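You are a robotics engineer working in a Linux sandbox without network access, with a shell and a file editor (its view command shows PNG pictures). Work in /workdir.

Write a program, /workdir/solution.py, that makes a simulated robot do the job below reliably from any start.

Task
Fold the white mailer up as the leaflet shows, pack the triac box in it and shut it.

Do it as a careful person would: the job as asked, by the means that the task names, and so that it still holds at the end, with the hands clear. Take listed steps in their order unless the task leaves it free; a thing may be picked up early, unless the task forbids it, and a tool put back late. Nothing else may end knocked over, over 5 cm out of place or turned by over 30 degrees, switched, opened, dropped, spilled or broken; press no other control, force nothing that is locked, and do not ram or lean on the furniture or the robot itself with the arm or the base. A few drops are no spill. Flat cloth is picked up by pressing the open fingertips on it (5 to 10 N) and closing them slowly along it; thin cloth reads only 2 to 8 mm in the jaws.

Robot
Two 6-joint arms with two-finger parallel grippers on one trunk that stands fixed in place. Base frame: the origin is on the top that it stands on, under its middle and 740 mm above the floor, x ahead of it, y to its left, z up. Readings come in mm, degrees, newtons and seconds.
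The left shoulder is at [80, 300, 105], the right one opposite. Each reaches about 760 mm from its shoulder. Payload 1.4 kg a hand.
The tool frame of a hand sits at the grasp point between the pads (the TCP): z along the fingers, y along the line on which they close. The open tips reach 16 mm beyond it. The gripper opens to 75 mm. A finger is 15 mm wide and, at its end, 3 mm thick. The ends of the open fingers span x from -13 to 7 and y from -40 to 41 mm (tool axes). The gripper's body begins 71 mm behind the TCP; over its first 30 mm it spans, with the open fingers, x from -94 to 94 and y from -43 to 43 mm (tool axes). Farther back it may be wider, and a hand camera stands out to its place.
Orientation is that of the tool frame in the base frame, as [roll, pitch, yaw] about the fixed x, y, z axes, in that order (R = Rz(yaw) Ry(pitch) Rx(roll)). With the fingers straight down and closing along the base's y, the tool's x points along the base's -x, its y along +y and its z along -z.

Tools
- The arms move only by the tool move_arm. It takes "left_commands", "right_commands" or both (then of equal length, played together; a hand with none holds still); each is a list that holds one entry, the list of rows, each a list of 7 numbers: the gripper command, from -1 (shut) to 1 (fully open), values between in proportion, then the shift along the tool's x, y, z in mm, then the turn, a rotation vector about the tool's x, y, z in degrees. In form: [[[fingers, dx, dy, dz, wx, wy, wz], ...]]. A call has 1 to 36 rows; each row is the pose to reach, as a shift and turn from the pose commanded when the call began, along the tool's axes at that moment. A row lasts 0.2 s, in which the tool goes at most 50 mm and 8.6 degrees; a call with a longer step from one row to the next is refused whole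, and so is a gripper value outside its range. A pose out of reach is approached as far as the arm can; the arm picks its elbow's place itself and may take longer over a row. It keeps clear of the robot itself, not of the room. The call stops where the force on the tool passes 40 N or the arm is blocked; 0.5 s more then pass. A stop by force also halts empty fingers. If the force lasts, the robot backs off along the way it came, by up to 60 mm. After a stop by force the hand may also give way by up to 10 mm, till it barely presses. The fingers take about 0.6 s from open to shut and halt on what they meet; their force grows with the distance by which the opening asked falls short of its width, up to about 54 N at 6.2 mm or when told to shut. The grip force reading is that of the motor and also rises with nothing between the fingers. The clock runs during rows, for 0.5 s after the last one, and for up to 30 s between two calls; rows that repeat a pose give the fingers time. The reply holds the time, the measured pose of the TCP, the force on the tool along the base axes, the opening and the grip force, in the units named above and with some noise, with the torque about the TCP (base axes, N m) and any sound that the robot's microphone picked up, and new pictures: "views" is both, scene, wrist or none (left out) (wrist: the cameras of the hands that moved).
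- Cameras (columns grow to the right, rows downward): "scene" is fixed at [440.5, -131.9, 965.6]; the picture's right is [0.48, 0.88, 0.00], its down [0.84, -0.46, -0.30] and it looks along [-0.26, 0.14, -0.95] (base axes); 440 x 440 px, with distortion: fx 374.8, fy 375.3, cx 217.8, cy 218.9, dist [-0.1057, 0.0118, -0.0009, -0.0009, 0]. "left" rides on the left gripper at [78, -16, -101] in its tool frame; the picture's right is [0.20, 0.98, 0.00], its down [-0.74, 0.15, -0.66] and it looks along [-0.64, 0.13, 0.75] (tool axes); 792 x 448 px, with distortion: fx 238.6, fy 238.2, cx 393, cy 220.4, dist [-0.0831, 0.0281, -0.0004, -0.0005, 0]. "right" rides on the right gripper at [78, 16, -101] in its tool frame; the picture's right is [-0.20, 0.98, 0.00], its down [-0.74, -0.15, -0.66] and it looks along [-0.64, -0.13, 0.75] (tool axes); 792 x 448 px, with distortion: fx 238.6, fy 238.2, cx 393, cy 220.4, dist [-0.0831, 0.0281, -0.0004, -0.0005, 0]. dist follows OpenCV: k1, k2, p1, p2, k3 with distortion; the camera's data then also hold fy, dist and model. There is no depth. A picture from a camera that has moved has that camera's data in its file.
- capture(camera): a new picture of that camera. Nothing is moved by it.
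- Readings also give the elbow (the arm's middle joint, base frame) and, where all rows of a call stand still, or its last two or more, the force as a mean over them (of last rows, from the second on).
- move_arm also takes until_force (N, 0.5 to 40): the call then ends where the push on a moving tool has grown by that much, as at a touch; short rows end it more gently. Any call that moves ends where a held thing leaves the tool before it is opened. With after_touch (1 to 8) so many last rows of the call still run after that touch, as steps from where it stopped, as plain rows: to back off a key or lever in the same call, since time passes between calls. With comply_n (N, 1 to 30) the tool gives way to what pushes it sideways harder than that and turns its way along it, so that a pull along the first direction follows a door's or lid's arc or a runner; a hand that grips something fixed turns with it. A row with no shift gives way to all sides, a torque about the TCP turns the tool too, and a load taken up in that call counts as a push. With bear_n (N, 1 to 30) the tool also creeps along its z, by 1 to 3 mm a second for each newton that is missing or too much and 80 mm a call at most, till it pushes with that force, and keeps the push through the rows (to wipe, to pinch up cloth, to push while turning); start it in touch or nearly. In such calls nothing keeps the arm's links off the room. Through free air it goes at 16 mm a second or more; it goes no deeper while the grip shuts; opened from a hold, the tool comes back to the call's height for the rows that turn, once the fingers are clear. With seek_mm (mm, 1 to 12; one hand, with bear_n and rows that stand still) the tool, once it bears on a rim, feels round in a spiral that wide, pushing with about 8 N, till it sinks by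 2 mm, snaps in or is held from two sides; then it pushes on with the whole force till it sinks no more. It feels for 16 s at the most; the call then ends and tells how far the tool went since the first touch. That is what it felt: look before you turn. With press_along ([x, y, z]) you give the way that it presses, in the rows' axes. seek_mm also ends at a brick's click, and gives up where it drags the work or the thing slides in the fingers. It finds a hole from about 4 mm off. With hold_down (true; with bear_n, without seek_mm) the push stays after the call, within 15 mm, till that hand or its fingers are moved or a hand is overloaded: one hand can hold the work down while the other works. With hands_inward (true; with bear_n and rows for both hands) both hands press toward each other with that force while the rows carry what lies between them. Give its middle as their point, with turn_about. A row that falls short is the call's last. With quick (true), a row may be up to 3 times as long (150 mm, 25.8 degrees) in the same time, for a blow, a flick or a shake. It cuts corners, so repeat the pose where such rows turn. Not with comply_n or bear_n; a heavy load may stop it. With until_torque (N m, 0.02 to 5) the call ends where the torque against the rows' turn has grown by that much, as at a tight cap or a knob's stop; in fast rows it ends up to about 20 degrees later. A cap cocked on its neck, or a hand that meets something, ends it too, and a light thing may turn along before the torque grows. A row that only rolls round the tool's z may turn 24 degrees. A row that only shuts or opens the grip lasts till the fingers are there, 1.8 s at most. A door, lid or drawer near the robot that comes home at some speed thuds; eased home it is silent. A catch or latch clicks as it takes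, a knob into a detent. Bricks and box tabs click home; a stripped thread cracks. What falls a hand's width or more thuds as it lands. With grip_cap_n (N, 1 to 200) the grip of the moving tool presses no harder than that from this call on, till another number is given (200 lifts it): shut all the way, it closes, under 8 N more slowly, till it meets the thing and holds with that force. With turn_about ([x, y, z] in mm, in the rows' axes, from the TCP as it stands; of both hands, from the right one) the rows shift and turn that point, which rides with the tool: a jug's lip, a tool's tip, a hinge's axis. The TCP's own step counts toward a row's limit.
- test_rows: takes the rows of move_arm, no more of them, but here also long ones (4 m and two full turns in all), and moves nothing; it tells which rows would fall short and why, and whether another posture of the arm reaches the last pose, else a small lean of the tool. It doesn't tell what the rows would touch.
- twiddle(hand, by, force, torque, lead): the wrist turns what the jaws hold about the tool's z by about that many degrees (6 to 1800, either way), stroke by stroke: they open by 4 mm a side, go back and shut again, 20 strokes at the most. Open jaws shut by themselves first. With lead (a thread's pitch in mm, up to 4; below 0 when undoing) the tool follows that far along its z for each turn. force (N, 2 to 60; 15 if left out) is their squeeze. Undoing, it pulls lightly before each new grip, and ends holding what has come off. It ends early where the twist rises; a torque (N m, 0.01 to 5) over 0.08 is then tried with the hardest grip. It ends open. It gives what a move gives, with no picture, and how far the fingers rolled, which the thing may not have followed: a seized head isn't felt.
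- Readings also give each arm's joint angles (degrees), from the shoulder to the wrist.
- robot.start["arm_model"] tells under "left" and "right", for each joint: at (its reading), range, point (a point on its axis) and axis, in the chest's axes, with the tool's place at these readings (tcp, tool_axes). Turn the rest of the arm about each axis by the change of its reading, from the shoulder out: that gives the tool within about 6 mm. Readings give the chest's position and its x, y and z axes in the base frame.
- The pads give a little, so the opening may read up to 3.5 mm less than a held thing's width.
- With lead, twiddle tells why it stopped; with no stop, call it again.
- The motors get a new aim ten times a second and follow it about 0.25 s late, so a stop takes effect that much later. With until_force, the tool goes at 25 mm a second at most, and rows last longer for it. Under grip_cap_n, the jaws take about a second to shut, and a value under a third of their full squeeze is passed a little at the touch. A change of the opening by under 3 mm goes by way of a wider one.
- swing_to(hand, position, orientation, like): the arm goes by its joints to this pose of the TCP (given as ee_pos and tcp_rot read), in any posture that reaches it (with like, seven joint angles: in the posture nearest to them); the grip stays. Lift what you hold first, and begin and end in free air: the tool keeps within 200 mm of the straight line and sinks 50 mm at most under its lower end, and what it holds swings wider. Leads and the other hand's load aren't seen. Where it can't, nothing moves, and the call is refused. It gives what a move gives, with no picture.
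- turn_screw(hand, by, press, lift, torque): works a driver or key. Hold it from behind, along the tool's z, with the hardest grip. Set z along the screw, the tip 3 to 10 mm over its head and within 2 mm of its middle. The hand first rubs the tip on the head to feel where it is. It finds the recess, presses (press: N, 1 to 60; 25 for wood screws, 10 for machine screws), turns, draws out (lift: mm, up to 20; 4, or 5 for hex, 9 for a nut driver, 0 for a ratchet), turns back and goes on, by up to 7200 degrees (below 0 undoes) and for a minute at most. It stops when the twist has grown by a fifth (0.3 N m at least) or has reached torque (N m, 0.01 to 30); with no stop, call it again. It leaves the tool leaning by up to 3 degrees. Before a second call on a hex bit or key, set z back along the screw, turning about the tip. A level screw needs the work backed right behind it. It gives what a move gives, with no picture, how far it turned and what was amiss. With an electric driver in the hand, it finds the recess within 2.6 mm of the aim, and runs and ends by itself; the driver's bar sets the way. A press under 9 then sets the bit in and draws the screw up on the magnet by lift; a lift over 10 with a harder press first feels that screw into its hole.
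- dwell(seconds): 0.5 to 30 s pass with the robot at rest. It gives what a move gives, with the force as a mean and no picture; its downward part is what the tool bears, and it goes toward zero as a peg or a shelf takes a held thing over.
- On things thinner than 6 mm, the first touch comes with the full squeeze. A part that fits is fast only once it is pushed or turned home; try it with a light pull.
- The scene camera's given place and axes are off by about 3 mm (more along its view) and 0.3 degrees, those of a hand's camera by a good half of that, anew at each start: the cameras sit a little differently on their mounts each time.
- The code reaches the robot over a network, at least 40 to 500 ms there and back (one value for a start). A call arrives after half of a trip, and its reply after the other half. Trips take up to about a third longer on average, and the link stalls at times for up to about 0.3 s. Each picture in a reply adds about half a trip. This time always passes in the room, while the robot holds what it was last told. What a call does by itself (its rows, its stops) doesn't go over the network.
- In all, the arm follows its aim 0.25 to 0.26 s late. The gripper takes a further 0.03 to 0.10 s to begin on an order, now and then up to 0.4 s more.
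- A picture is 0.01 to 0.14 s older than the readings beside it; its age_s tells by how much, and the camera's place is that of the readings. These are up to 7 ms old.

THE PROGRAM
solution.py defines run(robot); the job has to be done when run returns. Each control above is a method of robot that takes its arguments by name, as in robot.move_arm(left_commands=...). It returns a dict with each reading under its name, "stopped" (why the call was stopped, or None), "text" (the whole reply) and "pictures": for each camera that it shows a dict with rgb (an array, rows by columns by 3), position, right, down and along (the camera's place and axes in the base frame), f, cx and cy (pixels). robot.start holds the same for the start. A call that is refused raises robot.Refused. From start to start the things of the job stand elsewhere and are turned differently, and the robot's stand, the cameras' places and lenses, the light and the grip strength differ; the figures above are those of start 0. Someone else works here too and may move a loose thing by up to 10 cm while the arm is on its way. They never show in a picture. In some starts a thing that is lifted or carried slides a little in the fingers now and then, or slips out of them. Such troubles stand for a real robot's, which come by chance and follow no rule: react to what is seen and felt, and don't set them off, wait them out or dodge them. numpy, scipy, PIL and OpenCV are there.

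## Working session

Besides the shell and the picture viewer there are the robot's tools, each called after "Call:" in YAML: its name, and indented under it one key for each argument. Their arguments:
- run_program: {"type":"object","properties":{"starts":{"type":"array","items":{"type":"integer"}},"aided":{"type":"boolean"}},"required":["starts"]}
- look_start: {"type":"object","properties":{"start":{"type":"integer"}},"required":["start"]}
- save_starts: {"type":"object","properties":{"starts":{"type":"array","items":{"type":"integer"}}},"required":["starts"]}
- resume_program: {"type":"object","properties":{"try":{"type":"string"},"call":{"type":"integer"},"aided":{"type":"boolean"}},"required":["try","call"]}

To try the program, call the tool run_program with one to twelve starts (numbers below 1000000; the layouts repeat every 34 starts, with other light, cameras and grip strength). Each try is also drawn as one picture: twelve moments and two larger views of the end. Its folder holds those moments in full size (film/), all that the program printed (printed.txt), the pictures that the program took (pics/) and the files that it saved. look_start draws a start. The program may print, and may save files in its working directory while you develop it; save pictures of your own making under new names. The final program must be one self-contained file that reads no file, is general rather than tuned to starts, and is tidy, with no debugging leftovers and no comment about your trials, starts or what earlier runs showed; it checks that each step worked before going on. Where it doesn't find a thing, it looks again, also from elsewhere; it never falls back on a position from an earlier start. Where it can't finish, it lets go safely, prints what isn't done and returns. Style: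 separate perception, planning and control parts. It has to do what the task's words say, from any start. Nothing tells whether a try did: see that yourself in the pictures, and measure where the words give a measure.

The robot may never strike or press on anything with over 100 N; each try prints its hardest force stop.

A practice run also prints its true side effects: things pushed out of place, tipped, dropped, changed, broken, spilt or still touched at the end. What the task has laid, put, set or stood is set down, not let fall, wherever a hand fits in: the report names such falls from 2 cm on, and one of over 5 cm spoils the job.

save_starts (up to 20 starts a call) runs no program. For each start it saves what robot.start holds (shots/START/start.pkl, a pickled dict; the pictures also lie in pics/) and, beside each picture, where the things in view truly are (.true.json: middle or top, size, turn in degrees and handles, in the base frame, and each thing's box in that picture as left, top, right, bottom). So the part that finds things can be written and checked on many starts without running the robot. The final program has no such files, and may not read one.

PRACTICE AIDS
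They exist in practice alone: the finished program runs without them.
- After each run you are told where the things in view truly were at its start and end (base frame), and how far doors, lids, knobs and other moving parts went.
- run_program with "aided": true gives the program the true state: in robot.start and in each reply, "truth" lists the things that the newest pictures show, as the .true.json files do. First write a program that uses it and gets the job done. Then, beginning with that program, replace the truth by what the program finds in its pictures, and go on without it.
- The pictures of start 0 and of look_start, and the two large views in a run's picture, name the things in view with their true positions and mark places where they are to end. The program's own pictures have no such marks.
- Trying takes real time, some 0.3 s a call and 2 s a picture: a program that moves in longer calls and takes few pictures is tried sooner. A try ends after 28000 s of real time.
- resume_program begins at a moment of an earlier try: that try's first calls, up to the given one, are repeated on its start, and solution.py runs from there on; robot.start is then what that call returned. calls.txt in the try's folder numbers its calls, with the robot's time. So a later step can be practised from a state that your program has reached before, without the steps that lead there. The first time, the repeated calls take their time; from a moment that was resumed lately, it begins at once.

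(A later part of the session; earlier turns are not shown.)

```bash
cd /workdir && sed -n 318,342p src/p5_job.py; cat src/p4_control.py
```

```text
        self.quarter = 90
        if self.angle("back") < 20:
            self.slide_to_edge()
            self.survey(2)
        holding = across(49)
        for extra in (0, 2, 4):
            if self.measure(LEFT, "back") >= 82:
                break
            self.approach(LEFT, Key(holding, (30, 0, 50), width=0))
            self.hold_floor(LEFT, holding, 30, 0, 19)
            if self.angle("back") < 38:
                self.lever_back_wall()
            else:
                self.approach(RIGHT, Key(across(62), (170, 0, 30), width=0))
            self.go(RIGHT, Key(across(62), (105, 0, 26)))
            self.push_wall_over(BACK_WALL)
            self.go(LEFT, Key(holding, (30, 0, 6)), Key(holding, (30, 0, 12)))
            self.go(LEFT, Key(holding, (120, 0, 25)), Key(across(35), (170, 20, 50)), step=30)
            self.crease_wall(BACK_WALL, extra)
            self.go(RIGHT, Key(across(57), (140, 0, 50)), Key(across(50), (190, 0, 70)))
        self.check(LEFT, "back", 78, 100)
        self.rest(LEFT)

    def raise_front_wall(self):
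        self.quarter = 90


# ======================================================================================
# Control: soft arms that are told where to rest and how hard to push
# ======================================================================================

class Setback(Exception):
    """A step did not go as it should."""


class Arms:
    """Turns targets into the rows of move_arm, allowing for the joints' errors and their give."""

    def __init__(self, robot, tracker):
        self.robot, self.tracker, self.reply = robot, tracker, robot.start
        self.command = {side: self.told(side) for side in SIDES}
        self.opening = {side: min(self.width(side), FULLY_OPEN) for side in SIDES}
        self.adrift, self.clicks = set(), 0

    def told(self, side):
        turn = Rotation.from_euler("xyz", self.reply[HAND[side] + "_tcp_rot"], degrees=True)
        return pose(turn.as_matrix(), self.reply[HAND[side] + "_ee_pos"])

    def width(self, side):
        return self.reply[HAND[side] + "_grip_width"]

    def joints(self, side):
        """The joints as read, with what the gears give under the hand's weight and its push."""
        read = joints_for(side, self.told(side))
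        return read + sag(side, read) - (joints_for(side, self.command[side]) - read) * GEAR_GIVE / SERVO_GIVE

    def tool(self, side):
        return posture(side, self.joints(side) + self.tracker.joint_error(side)).tool

    def motor_joints(self, side, target):
        """The joints to ask for, so that the hand rests at the target and pushes with its force."""
        joints = joints_for(side, target.tool)
        push = joint_torques(posture(side, joints), target.tip, target.force)
        return joints - self.tracker.joint_error(side) - sag(side, joints) + push * (SERVO_GIVE + GEAR_GIVE)

    def move(self, side, targets, **options):
        """Go through the targets in straight lines."""
        way, width = [], self.opening[side]
        for target in targets:
            width = width if target.width is None else target.width
            way.append((posture(side, self.motor_joints(side, target)).tool, width))
        self.play(side, way, **options)

    def glide(self, side, target):
        """Go to a target through free air by the joints."""
        start, end = joints_for(side, self.command[side]), self.motor_joints(side, target)
        count = int(np.abs(end - start).max() / 6) + 2
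        widths = np.linspace(self.opening[side], self.opening[side] if target.width is None else target.width, count)
        way = [(posture(side, joints).tool, width) for joints, width in zip(np.linspace(start, end, count), widths)]
        self.play(side, way[1:], step=45, turn=8.3, hold=2)
        if side in self.adrift:
            self.realign(side)

    def realign(self, side):
        """After a row fell short, make the robot's commanded pose the one that is kept here."""
        self.adrift.discard(side)
        tool = self.command[side]
        angles = Rotation.from_matrix(tool[:3, :3]).as_euler("xyz", degrees=True)
        try:
            self.reply = self.robot.swing_to(hand=HAND[side], position=tool[:3, 3].tolist(), orientation=angles.tolist(),
                                             like=list(self.reply[HAND[side] + "_joint angles"]))
        except self.robot.Refused:
            self.command[side] = self.told(side)

    def grip(self, side, width, **options):
        self.play(side, [(self.command[side], width)], hold=3, **options)

    def relax(self, side):
        """Stop pushing."""
        self.play(side, [(self.told(side), self.opening[side])])

    def wait(self, seconds):
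        self.reply = self.robot.dwell(seconds=seconds)

    def play(self, side, way, step=20, turn=7, hold=0, carrying=False, **options):
        """Send (pose, opening) pairs as rows of at most so many mm and degrees; hold repeats the last."""
        rows, (last, last_width) = [], (self.command[side], self.opening[side])
        for tool, width in way:
            length = max(np.linalg.norm(tool[:3, 3] - last[:3, 3]) / step, np.linalg.norm(turn_between(last, tool)) / turn)
            shares = np.linspace(0, 1, int(length) + 2)[1:]
            rows += [(blend(last, tool, share), last_width + share * (width - last_width)) for share in shares]
            last, last_width = tool, width
        rows += rows[-1:] * hold
        for first in range(0, len(rows), 36):
            stopped = self.send(side, rows[first:first + 36], options)
            if stopped and (carrying or "held thing" not in stopped):
                raise Setback(stopped)
            if stopped:
                done = first + int(re.search(r"row (\d+)", stopped).group(1)) - 1
                return self.play(side, rows[done:], step, turn, carrying=True, **options)

    def send(self, side, rows, options):
        start = self.command[side]
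        commands = [[float(np.clip(2 * width / FULLY_OPEN - 1, -1, 1)), *apply(invert(start), tool[:3, 3]).tolist(),
                     *turn_between(start, tool).tolist()] for tool, width in rows]
        self.reply = self.robot.move_arm(**{HAND[side] + "_commands": [commands]}, **options)
        self.command[side], self.opening[side] = rows[-1]
        self.clicks += len(re.findall(r"heard.*click", self.reply["text"]))
        stopped = self.reply["stopped"]
        if stopped:
            for halted in [side] if "held thing" in stopped else SIDES:
                self.command[halted] = self.told(halted)
                self.adrift.add(halted)
        if "out of reach" in self.reply["text"]:
            self.adrift.add(side)
        return stopped

    def view(self, camera):
        picture = self.robot.capture(camera=CAMERA[camera])["pictures"][CAMERA[camera]]
        joints = {side: self.joints(side) for side in SIDES}
        told = None
        if camera != SCENE:
            self.tracker.follow_arm(camera, joints[camera])
            told = self.told(camera)
        return self.tracker.view(camera, picture, told, joints, {side: self.width(side) for side in SIDES})
```

```bash
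cd /workdir && cat src/p3_planning.py
```

```text
# ======================================================================================
# Planning: where the hands go. Keys lie in the mailer's frame and are written for the
# right hand; the left hand takes their mirror image.
# ======================================================================================

Key = namedtuple("Key", "turn place force width tip", defaults=((0, 0, 0), None, TIP))
Target = namedtuple("Target", "tool force width tip", defaults=((0, 0, 0), None, TIP))

DOWN = np.diag([1.0, -1, -1])
WALL_GRIP = np.array([40, -52.5, 26])


def along(out, forward=0):
    """Fingers down and closing along y, camera outward; the body leans out and to the front by so much."""
    return turned(forward * X) @ turned(out * Y) @ DOWN


def across(out, forward=0):
    """Fingers down and closing along x, camera to the front; the body leans out and to the front by so much."""
    return turned(out * Y) @ turned(forward * X) @ turned(-90 * Z) @ DOWN


def moved(key, shift, **changes):
    return key._replace(place=np.add(key.place, shift), **changes)


def target_of(key, frame, side=RIGHT):
    mirror, swap = np.diag([side, 1, 1]), np.diag([1, side, 1])
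    turn, tip = mirror @ key.turn @ swap, swap @ key.tip
    tool = frame @ pose(turn, mirror @ key.place - turn @ tip)
    return Target(tool, frame[:3, :3] @ mirror @ key.force, key.width, tip)


def panel_point(name, angles, point):
    """Where a point of the flat pattern's right half is, and which way the inside of its panel faces."""
    frame = panel_poses(angles, RIGHT_HALF)[name]
    return apply(frame, point), frame[:3, 2]


# ---- Free space -----------------------------------------------------------------------

def rest_target(side):
    return target_of(Key(turned(180 * Z) @ along(10), (340, -290 * side, 130), width=FULLY_OPEN), np.eye(4))


def room_for(side, joints):
    """The least room of a posture: in mm to the post, the arm's own base and the room, a joint's degree counting 4."""
    arm = posture(side, joints)
    hand = apply(arm.tool, HAND_POINTS[side])
    room = [4 * np.min([joints - JOINT_LOW, JOINT_HIGH - joints]), 4 * (joints[2] - 20), hand[:, 0].min() + 90,
            415 - abs(arm.points[2, 1])]
    forearm = np.linspace(arm.points[2], arm.points[4], 8)
    for points, girth, obstacles in ((hand, 0, [*POST, *arm_links(arm)[:2]]), (forearm, 40, POST)):
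        for start, end, radius in obstacles:
            span = np.subtract(end, start)
            share = np.clip((points - start) @ span / (span @ span), 0, 1)
            room.append(np.linalg.norm(points - start - np.outer(share, span), axis=1).min() - radius - girth)
    return min(room)


def room_along(side, targets):
    return min(room_for(side, joints_for(side, target.tool)) for target in targets)


def clearance(side, tool, obstacles):
    gaps = []
    for frame, low, high in obstacles:
        local = apply(invert(frame) @ tool, HAND_POINTS[side])
        gaps.append(np.linalg.norm(local - np.clip(local, low, high), axis=1).min())
    return min(gaps)


def glide_is_free(side, start, end, obstacles):
    """Whether the way by the joints between two postures has room, and comes no nearer to things than its ends."""
    def margins(joints):
        tool = posture(side, joints).tool
        return np.array([clearance(side, tool, obstacles), apply(tool, HAND_POINTS[side])[:, 2].min(), room_for(side, joints)])

    least = np.min([(22, 45, 15), margins(start) - 5, margins(end) - 5], 0)
    return all((margins(start + share * (end - start)) > least).all()
               for share in (0.5, 0.2, 0.8, 0.35, 0.65, 0.1, 0.9, 0.04, 0.96))


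def detour(side, start, end, obstacles):
    """The targets to pass on a glide between two postures: none where the way is free, or none is found."""
    if glide_is_free(side, start, end, obstacles):
        return []
    backed = [joints_for(side, posture(side, joints).tool @ pose(np.eye(3), -way * Z))
              for joints in (start, end) for way in (40, 90, 150)]
    stops = [(joints, posture(side, joints).tool) for joints in backed if room_for(side, joints) > 15]
    stops += [stop for stop in zip(*view_postures(side)) if clearance(side, stop[1], obstacles) > 30]
    nodes = np.array([start, end] + [joints for joints, _ in stops])
    cost = (((nodes[:, None] - nodes) * (2, 2, 1.5, 1, 1, 0.6)) ** 2).sum(2) + 50 ** 2
    free = lru_cache(None)(lambda a, b: glide_is_free(side, nodes[a], nodes[b], obstacles))
    for _ in range(100):
        following, way = dijkstra(cost, indices=1, return_predecessors=True)[1], [0]
        while way[-1] != 1:
            way.append(following[way[-1]])
        blocked = [leg for leg in zip(way, way[1:]) if not free(*leg)]
        if not blocked:
            for node in way[1:-1]:
                if free(way[way.index(node) - 1], way[way.index(node) + 1]):
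                    way.remove(node)
            return [Target(stops[node - 2][1]) for node in way[1:-1]]
        for a, b in blocked:
            cost[a, b] = cost[b, a] = 1e9
    return []


@lru_cache
def view_postures(side):
    """Postures that hold the hand over the table with its fingers more or less down."""
    found = []
    for joints in np.random.default_rng(0).uniform((-20, -25, 55, 0, 40, -105), (75, 50, 135, 80, 140, 105), (5000, 6)):
        tool = posture(side, joints).tool
        if tool[2, 2] < -0.5 and 110 < tool[2, 3] < 270 and tool[0, 3] < 450:
            hand = apply(tool, HAND_POINTS[side]) * (1, -side, 1)
            if hand[:, 2].min() > 95 and -150 < hand[:, 1].min() and hand[:, 1].max() < 400 and room_for(side, joints) > 35:
                found.append((joints, tool))
    return [np.array(column) for column in zip(*found)]


def view_targets(side, spots, count, obstacles):
    """Poses from which the hand's camera sees the spots well, as unlike each other as they can be."""
    joints, tools = view_postures(side)
    eyes = tools @ HAND_CAMERA[side]
    x, y, z = np.moveaxis((spots - eyes[:, None, :3, 3]) @ eyes[:, :3, :3], -1, 0)
    shown = (np.abs(x) < 1.35 * z) & (y > -0.75 * z) & (y < np.where(np.abs(x) < 0.6 * z, -0.1, 0.4) * z)
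    worth = shown * np.minimum(1, 220 / np.linalg.norm((x, y, z), axis=0))
    weights, novelty = np.ones(len(spots)), np.ones(len(joints))
    for _ in range(count):
        merit = worth @ weights * (1 + novelty)
        best = next(i for i in np.argsort(-merit) if clearance(side, tools[i], obstacles) > 50)
        weights *= 1 - 0.6 * shown[best]
        novelty = np.minimum(novelty, np.linalg.norm(joints - joints[best], axis=1) / 110)
        yield Target(tools[best], width=0)


def table_spots(xs, ys):
    return block(np.linspace(*xs, 5), np.linspace(*ys, 6), (0,))


# ---- Sliding the flat blank by a fingertip in one of its slots ------------------------

class Drag:
    """One way of dragging the blank from its place toward a goal."""
    PLAY = 11  # the fingertip turns so far in the slot before the blank follows

    def __init__(self, side, slot, facing, finger, start, goal):
        self.side, self.start, self.goal = side, start, goal
        self.slot, self.outward = slot * SLOT * X, slot * X
        self.turn = turned(7 * finger * facing * Y) @ turned(90 * facing * Z) @ DOWN
        self.tip = np.array([-0.5, finger * (FULLY_OPEN / 2 + 1.2), TIP[2]])
        self.share = 0
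        for share in np.linspace(0, 1, 11):
            if room_along(side, [self.target(share, 1, twist=self.twist(share)), self.target(share, 30)]) < 24:
                break
            self.share = share

    def place(self, share):
        change = np.subtract(self.goal, self.start)
        return self.start + np.r_[change[:2] * min(1, 2 * share), wrapped(change[2]) * share]

    def twist(self, share):
        return np.sign(wrapped(self.goal[2] - self.start[2])) * min(self.PLAY, 100 * share)

    def target(self, share, height, shift=0, force=(0, 0, 0), twist=0):
        key = Key(turned(twist * Z) @ self.turn, self.slot + shift * self.outward + height * Z, force, FULLY_OPEN, self.tip)
        return target_of(key, on_table(*self.place(share)))

    def hover(self):
        return self.target(0, 32)

    def enter(self):
        return [self.target(0, 8, -2), self.target(0, 3, -2, -3 * Z),
                *(self.target(0, 2, shift, 2.5 * self.outward - 3 * Z) for shift in (0, 2, 4))]

    def way(self):
        targets = []
        for share in np.linspace(0, self.share, 25)[1:]:
            step = self.target(share, 1).tool[:3, 3] - self.target(share - 0.01, 1).tool[:3, 3]
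            pull = 2 * step / (np.linalg.norm(step) + 0.1) - 2.5 * Z
            targets.append(self.target(share, 1, twist=self.twist(share))._replace(force=pull))
        return targets + [self.target(self.share, 1, force=-2 * Z)]


def best_drag(start, goal):
    drags = [Drag(side, slot, facing, finger, start, goal)
             for side in SIDES for slot in SIDES for facing in SIDES for finger in SIDES]
    return max(drags, key=lambda drag: 1000 * drag.share + min(80, room_along(
        drag.side, [drag.target(share, 1) for share in (0, drag.share / 2, drag.share)])))


# ---- The triac box --------------------------------------------------------------------

def triac_target(place, lean, lift, width=None):
    """The hand round the triac box at a place (x, y, yaw), lifted by so much."""
    return target_of(Key(along(lean), (0, 0, 9 + lift), width=width), on_table(*place))


def triac_way(side, places, lean):
    """Low over the table from place to place, in arcs round the arm's base."""
    base = np.array([60, -300 * side])
    polar = []
    for x, y, yaw in places:
        bearing = np.degrees(np.arctan2(y - base[1], x - base[0]))
        polar.append((np.linalg.norm((x, y) - base), bearing, wrapped(yaw - bearing - 180)))
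    way = np.concatenate([np.linspace(start, end, 6) for start, end in zip(polar, polar[1:])])
    return [triac_target((*(base + radius * np.array(cos_sin(bearing))), roll + bearing + 180), lean, 9)
            for radius, bearing, roll in way]


def triac_grasp(side, place, routes):
    """The grasp (place, lean) and the route with the most room for carrying the triac box."""
    def merit(choice):
        grasp, lean, route = choice
        way = [triac_target(grasp, lean, 60), *triac_way(side, [grasp, *route], lean)]
        outmost = np.abs(apply(way[0].tool, HAND_POINTS[side])[:, 1]).max()
        return min(room_along(side, way), 45) - lean / 3 - max(0, outmost - 420) / 8

    return max((((place[0], place[1], place[2] + flip), lean, route)
                for flip in (0, 180) for lean in (0, 15, 30) for route in routes), key=merit)


# ---- The long walls; these keys lie in a frame whose x points at the wall -------------

LongWall = namedtuple("LongWall", "name side y radius leans press_lean press")
BACK_WALL = LongWall("back", RIGHT, 0, 38, (62, 56, 37), 30, 17)
FRONT_WALL = LongWall("front", LEFT, 70, 39, (55, 55, 55), 55, 15.5)


def wall_key(wall, angle, force=0, outward_force=0, inset=0):
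    """The shut fingertips on the outside of a long wall that stands at this angle."""
    cos, sin = cos_sin(angle)
    outward, inward = np.array([cos, 0, sin]), np.array([-sin, 0, cos])
    place = (HALF_WIDTH, wall.y, CARD / 2) + (wall.radius - inset) * outward - 3.5 * inward
    return Key(across(np.interp(angle, (48, 85, 135), wall.leans)), place, force * inward + outward_force * outward, 0)


def wall_press_key(wall, angle, force):
    """Pressing down on the wall at a slant at which neither the fingers slip on it nor the mailer on the table."""
    cos, sin = cos_sin((180 - angle) / 2)
    lean = wall.press_lean if angle > 140 else wall.leans[-1]
    return wall_key(wall, angle)._replace(turn=across(lean), force=force * np.array([-sin, 0, -cos]))


def wall_contact(tip):
    """The angle of the long wall that the fingertips lean on, and their distance from its hinge."""
    x, z = tip[0] - HALF_WIDTH, tip[2] - CARD / 2
    return np.degrees(np.arctan2(z, x) + 2.5 / np.hypot(x, z)), np.hypot(x, z)


def lid_lever_key(angle, force):
    """Under the wing that overhangs the table, which levers lid and back wall up."""
    cos, sin = cos_sin(angle)
    return Key(across(57), (HALF_WIDTH + 118 * cos, 98, 118 * sin), force * np.array([-sin, 0, cos]), 0)


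# ---- Ears, side walls, wings and flap -------------------------------------------------

STAND_BY = Key(along(25), (140, -20, 120))
OVER_THE_BOX = Key(along(18, 18), (45, -25, 90))


def ear_key(name, angles, angle, force=0, radius=40, gap=3):
    """The shut fingertips on the outside of an ear."""
    at_back = name == "back ear"
    place, inward = panel_point(name, {**angles, name: angle}, (EAR_HINGE + radius, 74 if at_back else -74, -gap))
    if at_back:
        turn = along(42, 28) if angle > 40 else along(50, 12 * (angle > 0))
    else:
        turn = along(np.interp(angle, (0, 60), (28, 45)))
    return Key(turn, place, force * inward, 0)


def inner_wall_point(outer, top, inner, gap):
    return panel_point("inner wall", {"outer wall": outer, "wall top": top, "inner wall": inner}, (174, -7, -gap))


def side_lift_key(outer, top=8, width=0, gap=1.5):
    """A fingertip behind the inner wall raises the side; at the end the jaws open to straddle it."""
    place, inward = inner_wall_point(outer, top, 8, gap)
    turn = turned(15 * (outer < 70) * Z) @ across(54, np.interp(outer, (16, 40, 62, 85, 91), (0, 5, 12, 20, 28)))
    return Key(turn, place, min(2.5, outer / 20) * inward * (gap < 2), width, (0, width / 2 + 1.2, TIP[2]))


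def side_hook_key(outer):
    """The lower finger behind an outer wall whose inner wall is already curled over, and lies in the open jaws."""
    place, _ = panel_point("outer wall", {"outer wall": outer}, (HALF_LENGTH + 30, -7, -3))
    return Key(across(50, 36), place, width=70, tip=(0, -35, TIP[2]))


def roll_over_keys():
    """One finger comes to lie on the outer wall while the other rolls the inner wall down into the box."""
    keys = []
    for top, inner, lean, force, outside in ((52, 10, 50, 3, 95.5), (74, 10, 40, 3, 92.5), (96, 10, 30, 3, 90.5),
                                             (96, 27, 16, 3, 90.5), (96, 43, 3, 2, 90.5), (96, 57, -8, 1, 90.5)):
        place, inward = inner_wall_point(91, top, inner, 0)
        (cos, sin), reach = cos_sin(lean), outside - place[0]
        width = reach / cos if lean > 0 else reach * cos - (50 - place[2]) * sin
        keys.append(Key(across(lean, 36), place, force * inward, width, (0, width / 2, TIP[2])))
    return keys


def wing_key(angles, angle, force=0, width=50, gap=0):
    """One finger behind the wing, the other in front of the lid."""
    yaw = np.interp(angle, (30, 90), (22, 0))
    gap += 1.2 + 9 * np.tan(np.radians(max(0, yaw + 10 - angle)))
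    pushed = np.interp(angle, (0, 10, 50, 100), (0, 1, 1, 0)) * (force > 0)
    angles = {"wing": angle, "lid": angles["lid"] + 3 * pushed, "back": angles["back"] + (91 - angles["back"]) * pushed}
    place, inward = panel_point("wing", angles, (WING_HINGE + 28 - 4 * (angle > 140), LID_HINGE + 38, -gap))
    return Key(turned(-yaw * Z) @ along(65), place, force * inward, width, (-7, width / 2 + 1.2, TIP[2]))


def flap_key(angles, angle, top, width=None, back_off=0):
    """The jaws on the tuck flap; the lid leans back as the flap is rolled over to its top angle."""
    lid = np.interp(angle, (30, top), (angles["lid"], -20))
    place, _ = panel_point("flap", {**angles, "flap": angle, "lid": lid}, (45, FLAP_HINGE + 25, CARD / 2))
    turn = along(48, angle + lid + angles["back"] - 90)
    return Key(turn, place - back_off * turn[:, 2], np.interp(angle, (62, 82), (0, 3)) * Y, width)


# ---- Shutting the lid -----------------------------------------------------------------

TUCK_WAY = ((10, 76), (18, 86), (26, 96), (34, 106), (41, 113), (47, 116),
            (52, 117), (57, 117), (63, 116), (68, 114), (73, 110))  # angles of lid and flap
TUCK_WIDTH, TUCK_X, TUCK_LEVER, BACK_STOP = 35, -25, 26, 91.5
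LID_AXIS = np.array([0, 50.3, 49.6])


def tuck_key(angles, flap_moment=0, lid_moment=0, gap=0, trim=(0, 0)):
    """The front finger on the flap, bending it under while it brings the lid down; moments in N mm."""
    place, inward = panel_point("flap", angles, (TUCK_X, FLAP_HINGE + TUCK_LEVER, -gap))
    _, shutting = panel_point("lid", angles, (0, 0, 0))
    depth, push = FLAP_HINGE - LID_HINGE, flap_moment / TUCK_LEVER
    rest = lid_moment - push * (depth * cos_sin(angles["flap"])[0] + TUCK_LEVER)
    radial = unit((place - LID_AXIS) * (0, 1, 1))
    force = push * inward + (rest / 85 * shutting if rest > 0 else rest / depth * np.cross(inward, X))
    force += trim[1] * np.cross(X, radial) - trim[0] * radial
    return Key(along(40, max(angles["lid"] - 33, -5)), place, force, TUCK_WIDTH, (5, TUCK_WIDTH / 2, TIP[2]))


def about_lid_axis(point):
    """Distance from the lid's hinge, and the angle forward of the vertical."""
    _, y, z = np.subtract(point, LID_AXIS)
    return np.array([np.hypot(y, z), np.degrees(np.arctan2(-y, z))])


def lid_key(lid, forward, width, force):
    """The rear finger on top of the lid."""
    place, shutting = panel_point("lid", {"back": BACK_STOP, "lid": lid}, (TUCK_X, LID_HINGE + 78, 0))
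    return Key(along(40, forward), place, force * shutting, width, (5, -width / 2, TIP[2]))
```

```bash
cd /workdir && cat src/p2_perception.py
```

```text
# ======================================================================================
# Perception: outlines in the pictures, and a Kalman filter over the mailer and the arms
# ======================================================================================

SCENE = 0
CAMERA = {**HAND, SCENE: "scene"}

Edges = namedtuple("Edges", "panel points pixels normals rim free weight scale")
Fit = namedtuple("Fit", "matched share on_table")
Match = namedtuple("Match", "score x y yaw")


def sample(image, pixels):
    """The image's values at an array of (column, row) places."""
    values = cv2.remap(image, pixels.reshape(len(pixels), -1, 2).astype(np.float32), None, cv2.INTER_LINEAR,
                       borderMode=cv2.BORDER_REPLICATE)
    return values.reshape(pixels.shape[:-1] + image.shape[2:])


def first_hit(poses, eye, points, skip=None):
    """The share of the way from the eye to each point at which card is first met."""
    nearest = np.full(len(points), np.inf)
    for number, (name, p) in enumerate(PANELS.items()):
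        local = invert(poses[name])
        start = apply(local, eye)
        ray = apply(local, points) - start
        share = (CARD * (start[2] > CARD / 2) - start[2]) / (ray[:, 2] + 1e-9)
        spot = start[:2] + share[:, None] * ray[:, :2]
        hit = (share > 0) & (share < nearest) & ((spot > p.outline.min(0)) & (spot < p.outline.max(0))).all(1)
        if skip is not None:
            hit &= skip != number
        if hit.any():
            hit[hit] = inside(p.outline, spot[hit])
            nearest[hit] = share[hit]
    return nearest


class View:
    """One picture with its lens, its colours told apart and what the robot hides of it."""

    def __init__(self, camera, picture):
        self.camera, self.picture = camera, picture
        axes = Rotation.from_matrix(np.c_[picture["right"], picture["down"], picture["along"]]).as_matrix()
        self.told_pose = pose(axes, picture["position"])
        self.joints = self.mount = None
        colours = cv2.GaussianBlur(np.log(picture["rgb"].astype(np.float32) + 12), (0, 0), 0.7)
        self.shade, self.tint = colours[..., 0], colours[..., 2] - colours[..., 0]
        self.blue = self.layers = None
        self.hidden = np.zeros(self.tint.shape, np.uint8)

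    def bluest_tint(self):
        tints = self.tint[::4, ::4]
        return np.median(tints[tints > np.percentile(tints, 97) - 0.1])

    def mark_table(self, table_tint):
        self.blue = np.clip((self.tint - table_tint + 0.43) / 0.3, 0, 1).astype(np.float32)
        self.layers = np.dstack([self.shade, self.tint, self.blue])

    def project(self, eye, points):
        local = (points - eye[:3, 3]) @ eye[:3, :3]
        x, y = np.moveaxis(np.clip(local[..., :2] / np.maximum(local[..., 2:], 1e-3), -2.3, 2.3), -1, 0)
        lens = self.picture
        k1, k2, p1, p2, k3 = lens.get("dist", np.zeros(5))
        r2 = x * x + y * y
        radial = 1 + r2 * (k1 + r2 * (k2 + r2 * k3))
        column = lens["f"] * (x * radial + 2 * p1 * x * y + p2 * (r2 + 2 * x * x)) + lens["cx"]
        row = lens.get("fy", lens["f"]) * (y * radial + 2 * p2 * x * y + p1 * (r2 + 2 * y * y)) + lens["cy"]
        return np.stack([column, row], -1)

    def hide(self, eye, parts):
        """Leave out of the picture what these convex parts cover."""
        covered = np.zeros_like(self.hidden)
        for corners in parts:
            points = filled(corners)
            points = points[(points - eye[:3, 3]) @ eye[:3, 2] > 15]
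            if len(points) > 2:
                cv2.fillConvexPoly(covered, cv2.convexHull(self.project(eye, points).astype(np.int32)), 1)
        self.hidden |= cv2.dilate(covered, np.ones((7, 7), np.uint8))

    def shows(self, eye, points, pixels):
        height, width = self.hidden.shape
        seen = ((pixels > 4) & (pixels < (width - 5, height - 5))).all(-1) & ((points - eye[:3, 3]) @ eye[:3, 2] > 25)
        seen[seen] = self.hidden[pixels[seen][:, 1].astype(int), pixels[seen][:, 0].astype(int)] == 0
        return seen

    def outline(self, eye, angles, wanted):
        """The edges of the wanted panels that should show, with the eye given in the mailer's frame."""
        poses = panel_poses(angles)
        number, spot, along, outward, cut = (column[wanted[RIM[0]]] for column in RIM)
        frames = np.array(list(poses.values()))[number]
        spot, along, outward = (np.einsum("nij,nj->ni", frames[:, :3, :3], v) for v in (spot, along, outward))
        centre, face = eye[:3, 3], frames[:, :3, 2]
        facing = np.sign(((centre - frames[:, :3, 3]) * face).sum(1) - CARD / 2)[:, None]
        points = frames[:, :3, 3] + spot + face * CARD * (facing > 0)
        pixels = self.project(eye, points)
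        tangents = self.project(eye, points + along) - pixels
        scale = np.linalg.norm(tangents, axis=1) + 1e-9
        normals = tangents[:, ::-1] * (1, -1) / scale[:, None]
        spread = ((self.project(eye, points + outward) - pixels) * normals).sum(1)
        normals *= np.sign(spread)[:, None]
        rim = ((self.project(eye, points - CARD * facing * face) - pixels) * normals).sum(1)
        i = np.flatnonzero(self.shows(eye, points, pixels) & (np.abs(spread) > 0.08 * scale))
        distance = np.linalg.norm(points[i] - centre, axis=1)
        seen = first_hit(poses, centre, points[i] - 1.5 * outward[i], number[i]) > 1 - 1 / distance
        aside = np.cross(along[i], points[i] - centre)
        aside *= (np.sign((aside * outward[i]).sum(1)) / np.linalg.norm(aside, axis=1))[:, None]
        free = np.isinf(first_hit(poses, centre, points[i] + aside * (2 + distance[:, None] / 100), number[i]))
        keep = seen & (free | (cut[i] & (rim[i] > 0.8)))
        i = i[keep]
        return Edges(number[i], points[i], pixels[i], normals[i], np.maximum(rim[i], 0) * cut[i], free[keep],
                     np.minimum(scale[i], 1), self.picture["f"] / distance[keep])

    def across(self, edges, offsets):
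        """Shade, tint and blue at these offsets along each edge's normal."""
        pixels = edges.pixels[:, None] + offsets[..., None] * edges.normals[:, None]
        return np.moveaxis(sample(self.layers, pixels), -1, 0)

    def edge_likeness(self, edges, offsets):
        """How much the picture looks like each edge at these offsets from it, from 0 to about 1.5."""
        def saturated(slope):
            return np.maximum(slope, 0) / (1 + np.abs(slope))

        offsets = offsets + np.zeros((len(edges.rim), 1))
        rim = edges.rim[:, None]
        into_rim = (self.across(edges, offsets - 1) - self.across(edges, offsets + 1))[0]
        shade, tint, blue = self.across(edges, offsets + rim + 1) - self.across(edges, offsets + rim - 1)
        silhouette = saturated(blue / 0.35) + 0.6 * saturated(np.hypot(shade, 2.5 * tint) / 0.12)
        return silhouette * edges.free[:, None] + 0.8 * saturated(into_rim / 0.2) * (rim > 0.8)

    def ground(self, eye, xs, ys):
        """The table's plane from above: 1 where something hides the table, -1 where it shows, 0 if unseen."""
        points = np.stack([*np.meshgrid(xs, ys), np.zeros((len(ys), len(xs)))], -1)
        pixels = self.project(eye, points)
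        return (self.shows(eye, points, pixels) * (1 - 2 * sample(self.blue, pixels))).astype(np.float32)


def match_shape(view, eye, solids, guess, reach, yaws, cell, band):
    """Where on the table near the guess a thing made of these convex solids best explains the picture."""
    centre = eye[:3, 3] - (*guess, 0)

    def shadow(solid, yaw):
        points = solid @ turned(yaw * Z).T
        stretch = centre[2] / np.maximum(centre[2] - points[:, 2:], centre[2] / 3)
        return (centre + (points - centre) * stretch)[:, :2]

    shapes = [[shadow(solid, yaw) for solid in solids] for yaw in yaws]
    half = int((max(np.abs(np.concatenate(shape)).max() for shape in shapes) + band) / cell) + 2
    steps = int(reach / cell)
    grid = cell * np.arange(-half - steps, half + steps + 1)
    ground = view.ground(eye, guess[0] + grid, guess[1] + grid)
    disc = cv2.getStructuringElement(cv2.MORPH_ELLIPSE, (2 * round(band / cell) + 1,) * 2)
    best = Match(-1, *guess, 0)
    for yaw, shape in zip(yaws, shapes):
        body = np.zeros((2 * half + 1,) * 2, np.float32)
        for corners in shape:
            cv2.fillConvexPoly(body, cv2.convexHull((16 * (corners / cell + half)).astype(np.int32)), 1, shift=4)
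        inner, outer = body - 0.8 * cv2.erode(body, disc), cv2.dilate(body, disc) - body
        covered, clear = (cv2.matchTemplate(ground, area / abs(area.sum()), cv2.TM_CCORR) for area in (inner, -outer))
        _, score, _, spot = cv2.minMaxLoc((covered + clear) / 4 + np.minimum(covered, clear) / 2)
        best = max(best, Match(score, *(guess + cell * (np.array(spot) - steps)), yaw))
    return best


def match_triac(view, eye, guess, reach):
    """The triac box lying on the table near the guess; its lid is clear, and its outermost pixels are lost."""
    length, width, height = np.subtract(TRIAC_SIZE, (0, 0, 8))
    lost = 0.7 * np.linalg.norm(eye[:3, 3] - (*guess, 0)) / view.picture["f"]
    solids = [block((lost - length / 2, length / 2 - lost), (lost - width / 2, width / 2 - lost), (0, height))]
    found = match_shape(view, eye, solids, guess, reach, np.arange(0, 180, 10), 4, 12)
    found = match_shape(view, eye, solids, found[1:3], 30, np.arange(0, 180, 6), 3, 9)
    return match_shape(view, eye, solids, found[1:3], 8, found.yaw + np.arange(-8, 9, 2), 1, 6)


def table_edge(view, eye):
    """How far ahead the table ends, and over how many mm of its length that was seen."""
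    cell, band = 2, 8
    xs = np.arange(200, 520, cell)
    ground = view.ground(eye, xs, np.arange(-300, 340, cell))
    sums = np.cumsum(ground, 1) / band
    before, beyond = sums[:, band:-band] - sums[:, :-2 * band], sums[:, 2 * band:] - sums[:, band:-band]
    table_farther = np.cumsum((ground < -0.5)[:, ::-1], 1)[:, ::-1][:, 2 * band:] > band
    votes = (np.clip(np.minimum(-before, beyond), 0, 1) * ~table_farther).sum(0)
    return xs[band + votes.argmax()] + cell / 2, cell * votes.max()


def likeliest_step(likeness, weights, effect, away, rng):
    """The step that best lays the edges on their likeness profiles, found by the cross-entropy method.

    Steps are in standard deviations: effect gives each edge's shift in pixels for them, and away
    tells how far the estimate already is from the expected one.
    """
    _, strengths, directions = np.linalg.svd(effect * np.sqrt(weights)[:, None], full_matrices=False)
    directions = directions[:max(1, min(12, (strengths > 4).sum()))]
    effect, away = effect @ directions.T, directions @ away
    blurred = np.array([gaussian_filter1d(likeness, 2.0 ** k, mode="constant") * 1.4 ** k for k in range(5)])
    rows, middle = np.arange(len(likeness)), likeness.shape[1] // 2
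    mean, cov = np.zeros(len(away)), np.eye(len(away)) * 1.7
    for _ in range(12):
        steps = rng.multivariate_normal(mean, cov, 600)
        blur = np.clip(np.log2(np.sqrt(((effect @ cov) * effect).sum(1)) / 2 + 1e-9), 0, 4).round().astype(int)
        columns = np.clip(steps @ effect.T + middle + 0.5, 0, 2 * middle).astype(int)
        scores = 0.6 * blurred[blur, rows, columns] @ weights - 0.5 * ((steps + away) ** 2).sum(1)
        best = steps[np.argsort(scores)[-60:]]
        mean, cov = best.mean(0), 0.75 * np.atleast_2d(np.cov(best.T)) + 0.25 * cov
    return mean @ directions


class Tracker:
    """Kalman filter over the mailer's place and folds, and over what the arms and cameras tell wrongly."""

    PLACE, LIFT, FOLDS = np.arange(3), np.arange(3, 6), np.arange(6, 22)
    OFFSET = {LEFT: np.arange(22, 28), RIGHT: np.arange(28, 34)}
    PLAY = {LEFT: np.arange(34, 40), RIGHT: np.arange(40, 46)}
    MOUNT = {LEFT: np.arange(46, 52), RIGHT: np.arange(52, 58), SCENE: np.arange(58, 64)}
    PLAY_SPREAD = np.array([0.25, 0.3, 0.3, 0.6, 0.6, 0.6])
    UNSURE = 10
    ANGLES = np.arange(-25, 155.0)

    def __init__(self):
        self.mean, self.cov = np.zeros(64), np.zeros((64, 64))
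        self.rng = np.random.default_rng(1)
        self.table_tint, self.last_joints, self.evidence = {}, {}, {}
        self.reset(self.PLACE, (200, 0, 0), (300, 300, 90))
        self.reset(self.LIFT, 0, 0.05)
        self.reset(self.FOLDS, 0, 0.1)
        self.reset(self.MOUNT[SCENE], 0, (3, 3, 6, 0.3, 0.3, 0.3))
        for side in SIDES:
            self.reset(self.OFFSET[side], 0, (2, 2, 2, 3, 3, 3.5))
            self.reset(self.PLAY[side], 0, self.PLAY_SPREAD)
            self.reset(self.MOUNT[side], 0, (1.3, 1.3, 1.8, 0.2, 0.2, 0.2))

    # ---- What is known

    def mailer(self, state=None):
        x, y, yaw, z, roll, pitch = (self.mean if state is None else state)[:6]
        return on_table(x, y, yaw) @ pose(turned((roll, pitch, 0)), z * Z)

    def place(self):
        return self.mean[self.PLACE].copy()

    def angles(self, state=None):
        return dict(zip(HINGES, (self.mean if state is None else state)[self.FOLDS]))

    def spreads(self):
        return dict(zip(HINGES, np.sqrt(np.diag(self.cov))[self.FOLDS]))

    def obstacles(self):
        return [Obstacle(self.mailer() @ folded, (*p.outline.min(0), 0), (*p.outline.max(0), CARD))
                for p, folded in zip(PANELS.values(), panel_poses(self.angles()).values())]

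    def landmarks(self, name="floor"):
        """The middles of all panels, and the corners of the floor and of the named panel."""
        solids = self.solids(self.mailer())
        return np.r_[[solid.mean(0) for solid in solids], solids[0], solids[NAMES.index(name)]]

    def solids(self, frame):
        """The corners of all panels, for a mailer that lies at this frame."""
        return [apply(frame @ folded, np.c_[p.outline, np.full(len(p.outline), CARD / 2)])
                for p, folded in zip(PANELS.values(), panel_poses(self.angles()).values())]

    def joint_error(self, side, state=None):
        state = self.mean if state is None else state
        return state[self.OFFSET[side]] + state[self.PLAY[side]]

    def eye(self, view, state=None):
        error = (self.mean if state is None else state)[self.MOUNT[view.camera]]
        frame = view.told_pose
        if view.camera != SCENE:
            frame = posture(view.camera, view.joints + self.joint_error(view.camera, state)).tool @ view.mount
        return frame @ pose(turned(error[3:]), error[:3])

    # ---- What the robot does to it

    def reset(self, indices, mean, spread):
        self.mean[indices] = mean
        self.cov[indices] = self.cov[:, indices] = 0
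        self.cov[indices, indices] = np.square(spread)

    def expect_fold(self, name, angle, spread):
        self.reset(self.FOLDS[[HINGES.index(name)]], angle, spread)
        self.evidence[name] = 0

    def expect_place(self, place, shift, turn):
        """The mailer was brought here, or left here, give or take so much."""
        self.mean[self.PLACE] = place
        self.cov[self.PLACE, self.PLACE] += np.square((shift, shift, turn))

    def loosen(self, shift, turn, fold):
        """The mailer was handled: its place and the folds that are not locked may have changed by about so much."""
        self.expect_place(self.place(), shift, turn)
        variance = self.cov[self.FOLDS, self.FOLDS]
        self.cov[self.FOLDS, self.FOLDS] = np.maximum(variance, np.minimum(variance + fold ** 2, 36)) * (variance > 1e-6)
        self.reset(self.LIFT, 0, (0.5, 0.5, 0.5))

    def follow_arm(self, side, joints):
        """The play in the joints is known only near the posture in which it was seen."""
        kept = np.exp(-np.linalg.norm(joints - self.last_joints.get(side, joints)) / 120)
        play = self.PLAY[side]
        self.mean[play] *= kept
        self.cov[play] *= kept
        self.cov[:, play] *= kept
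        self.cov[play, play] += (1 - kept ** 2) * self.PLAY_SPREAD ** 2
        self.last_joints[side] = joints

    # ---- What the pictures tell

    def view(self, camera, picture, told_tool, joints, widths):
        """Prepare a picture; told_tool is the pose read for the hand that carries the camera."""
        view = View(camera, picture)
        self.table_tint[camera] = self.table_tint.get(camera) or view.bluest_tint()
        view.mark_table(self.table_tint[camera])
        parts = [cylinder(*piece) for piece in POST]
        if camera != SCENE:
            view.joints, view.mount = joints[camera], invert(told_tool) @ view.told_pose
        for side in SIDES:
            arm = posture(side, joints[side] + self.joint_error(side))
            gripper, lens = hand_parts(side, widths[side])
            parts += [apply(arm.tool, part) for part in gripper + lens * (side != camera)]
            parts += [cylinder(*link) for link in arm_links(arm)] + [BASE_PLATE * (1, -side, 1)]
        view.hide(self.eye(view), parts)
        return view

    def outline(self, view, state, wanted):
        return view.outline(invert(self.mailer(state)) @ self.eye(view, state), self.angles(state), wanted)

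    def pixel_jacobian(self, view, state, panels, points):
        """How the pixels of points on these panels move with each element of the state."""
        mailer, eye, poses = self.mailer(state), self.eye(view, state), panel_poses(self.angles(state))
        spin, pivot, slide = np.zeros((3, len(state), 3))
        slide[[0, 1, 3]], spin[[2, 4, 5]], pivot[:6] = (X, Y, Z), (Z, *mailer[:3, :2].T), mailer[:3, 3]
        for index, name in zip(self.FOLDS, HINGES):
            frame = mailer @ poses[name]
            spin[index], pivot[index] = frame[:3, :3] @ PANELS[name].axis, apply(frame, PANELS[name].hinge)
        mount = self.MOUNT[view.camera]
        slide[mount[:3]], spin[mount[3:]], pivot[mount] = -eye[:3, :3].T, -eye[:3, :3].T, eye[:3, 3]
        if view.camera != SCENE:
            arm = posture(view.camera, view.joints + self.joint_error(view.camera, state))
            for joints in (self.OFFSET[view.camera], self.PLAY[view.camera]):
                spin[joints], pivot[joints] = -arm.axes, arm.points
        points = apply(mailer, points)[:, None]
        motion = np.cross(np.radians(spin), points - pivot) + slide
        motion[:, self.FOLDS] *= RIDES[panels][..., None]
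        lens = (view.project(eye, points + 0.01 * np.eye(3)) - view.project(eye, points)) / 0.01
        return np.einsum("nsi,nip->nps", motion, lens)

    def edge_jacobian(self, view, state, edges):
        return np.einsum("np,nps->ns", edges.normals, self.pixel_jacobian(view, state, edges.panel, edges.points))

    def sure_panels(self, given=None):
        """The panels whose folds are all about known, apart from a given one."""
        return ~RIDES[:, [spread > self.UNSURE and name != given for name, spread in self.spreads().items()]].any(1)

    def align(self, view):
        """Lay the outline of the panels whose folds are about known on the picture; changes nothing."""
        root = np.linalg.cholesky(self.cov + 1e-9 * np.eye(len(self.cov)))
        away, wanted = np.zeros(len(root)), self.sure_panels()
        for reach in (60, 30, 4, 3, 2):
            state = self.mean + root @ away
            edges = self.outline(view, state, wanted)
            if len(edges.rim) < 12:
                return self.mean, self.cov, Fit(0, 0, 0)
            effect = self.edge_jacobian(view, state, edges) @ root
            if reach > 10:
                likeness = view.edge_likeness(edges, np.arange(-reach, reach + 1.0))
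                narrow = 1 if reach > 30 else 0.5
                away += narrow * likeliest_step(likeness, edges.weight, narrow * effect, away / narrow, self.rng)
                continue
            offsets = np.arange(-reach, reach + 0.1, 0.25)
            likeness = view.edge_likeness(edges, offsets)
            peak = (likeness * np.exp(-0.1 * (offsets / reach) ** 2)).argmax(1)
            strength = likeness.max(1) * (peak > 0) * (peak < len(offsets) - 1)
            target = offsets[peak] + effect @ away
            noise = np.hypot(0.8, 0.5 * edges.scale)
            for _ in range(4):
                misfit = (target - effect @ away) / noise
                weight = edges.weight * np.clip(strength - 0.2, 0, 1) / (1 + (misfit / reach) ** 2) ** 2 / 5 / noise ** 2
                information = effect.T @ (effect * weight[:, None]) + np.eye(len(root))
                away = np.linalg.solve(information, effect.T @ (weight * target))
        matched = edges.weight @ ((strength > 0.3) & (np.abs(misfit) < 1.5))
        on_blue = edges.weight @ (view.across(edges, -3 * noise[:, None])[2, :, 0] > 0.7)
        fit = Fit(matched, matched / edges.weight.sum(), on_blue / edges.weight.sum())
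        return self.mean + root @ away, root @ np.linalg.solve(information, root.T), fit

    def sweep(self, view, state, name):
        """How well the picture bears out each angle of a fold."""
        index = self.FOLDS[HINGES.index(name)]
        wanted = RIDES[:, HINGES.index(name)] & self.sure_panels(name)
        state, near = state.copy(), np.arange(-5, 5.0)
        scores = np.zeros((len(self.ANGLES) // len(near), len(near)))
        for score, angle in zip(scores, self.ANGLES[5::len(near)]):
            state[index] = angle
            if abs(angle - self.mean[index]) < 4 * self.spreads()[name] + 5:
                edges = self.outline(view, state, wanted)
                if len(edges.rim):
                    offsets = np.outer(self.edge_jacobian(view, state, edges)[:, index], near)
                    likeness = np.max([view.edge_likeness(edges, offsets + shift) for shift in (-1.5, 0, 1.5)], 0)
                    score += edges.weight @ (np.minimum(likeness, 0.7) - 0.12 - view.across(edges, offsets - 5)[2])
        return gaussian_filter1d(maximum_filter1d(scores.ravel(), 3), 1)

    def settle(self, name):
        """Take on the angle of an unsure fold once the evidence for it stands out; tells whether it does."""
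        off = (self.ANGLES - self.angles()[name]) / self.spreads()[name]
        merit = np.where(np.abs(off) < 4, self.evidence[name] - 0.4 * off ** 2, -np.inf)
        best = self.ANGLES[merit.argmax()]
        if merit.max() - merit[np.abs(self.ANGLES - best) > 11].max() < 3:
            return False
        self.expect_fold(name, best, 4)
        return True

    def relocate(self, view):
        """Look for the mailer's shape all over the table; tells whether it was found."""
        solids = [solid for solid in self.solids(np.eye(4)) if solid[:, 2].max() < WALL_HEIGHT + 10]
        eye, (x, y, yaw) = self.eye(view), self.place()
        lost = self.cov[0, 0] > 100 ** 2
        yaws = yaw + (np.arange(0, 360, 6) if lost else np.arange(-48, 49, 6))
        found = match_shape(view, eye, solids, (x, y), 400 if lost else 160, yaws, 6, 18)
        found = match_shape(view, eye, solids, found[1:3], 18, found.yaw + np.arange(-6, 7, 1.5), 3, 12)
        if found.score < 0.15:
            return False
        corners = block((-100, 100), (-60, 60), (0,))
        for _ in range(2):
            jacobian = self.pixel_jacobian(view, self.mean, np.zeros(4, int), corners).reshape(8, -1)
            expected, seen = (view.project(eye, apply(frame, corners)) for frame in (self.mailer(), on_table(*found[1:])))
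            inverse = np.linalg.inv(jacobian @ self.cov @ jacobian.T + 5 ** 2 * np.eye(8))
            surprise = (seen - expected).ravel()
            if surprise @ inverse @ surprise < 25 and not lost:
                break
            self.reset(self.PLACE, found[1:], (60, 60, 20))
            lost = False
        gain = self.cov @ jacobian.T @ inverse
        self.mean, self.cov = self.mean + gain @ surprise, self.cov - gain @ jacobian @ self.cov
        return True

    def update(self, view, search=False):
        """Take a picture in; with search the mailer may be anywhere. Tells whether the mailer was seen."""
        before = self.mean.copy(), self.cov.copy()
        if not search or self.relocate(view):
            mean, cov, fit = self.align(view)
            self.fit = fit
            if fit.matched > 20 and fit.share > 0.4 and fit.on_table < 0.1:
                for name in HINGES:
                    if self.spreads()[name] > self.UNSURE and self.sure_panels(name)[NAMES.index(name)]:
                        self.evidence[name] = self.evidence[name] + self.sweep(view, mean, name)
                        if self.settle(name):
                            mean, cov, fit = self.align(view)
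                self.mean, self.cov = mean, cov
                return True
        self.mean, self.cov = before
        return False
```

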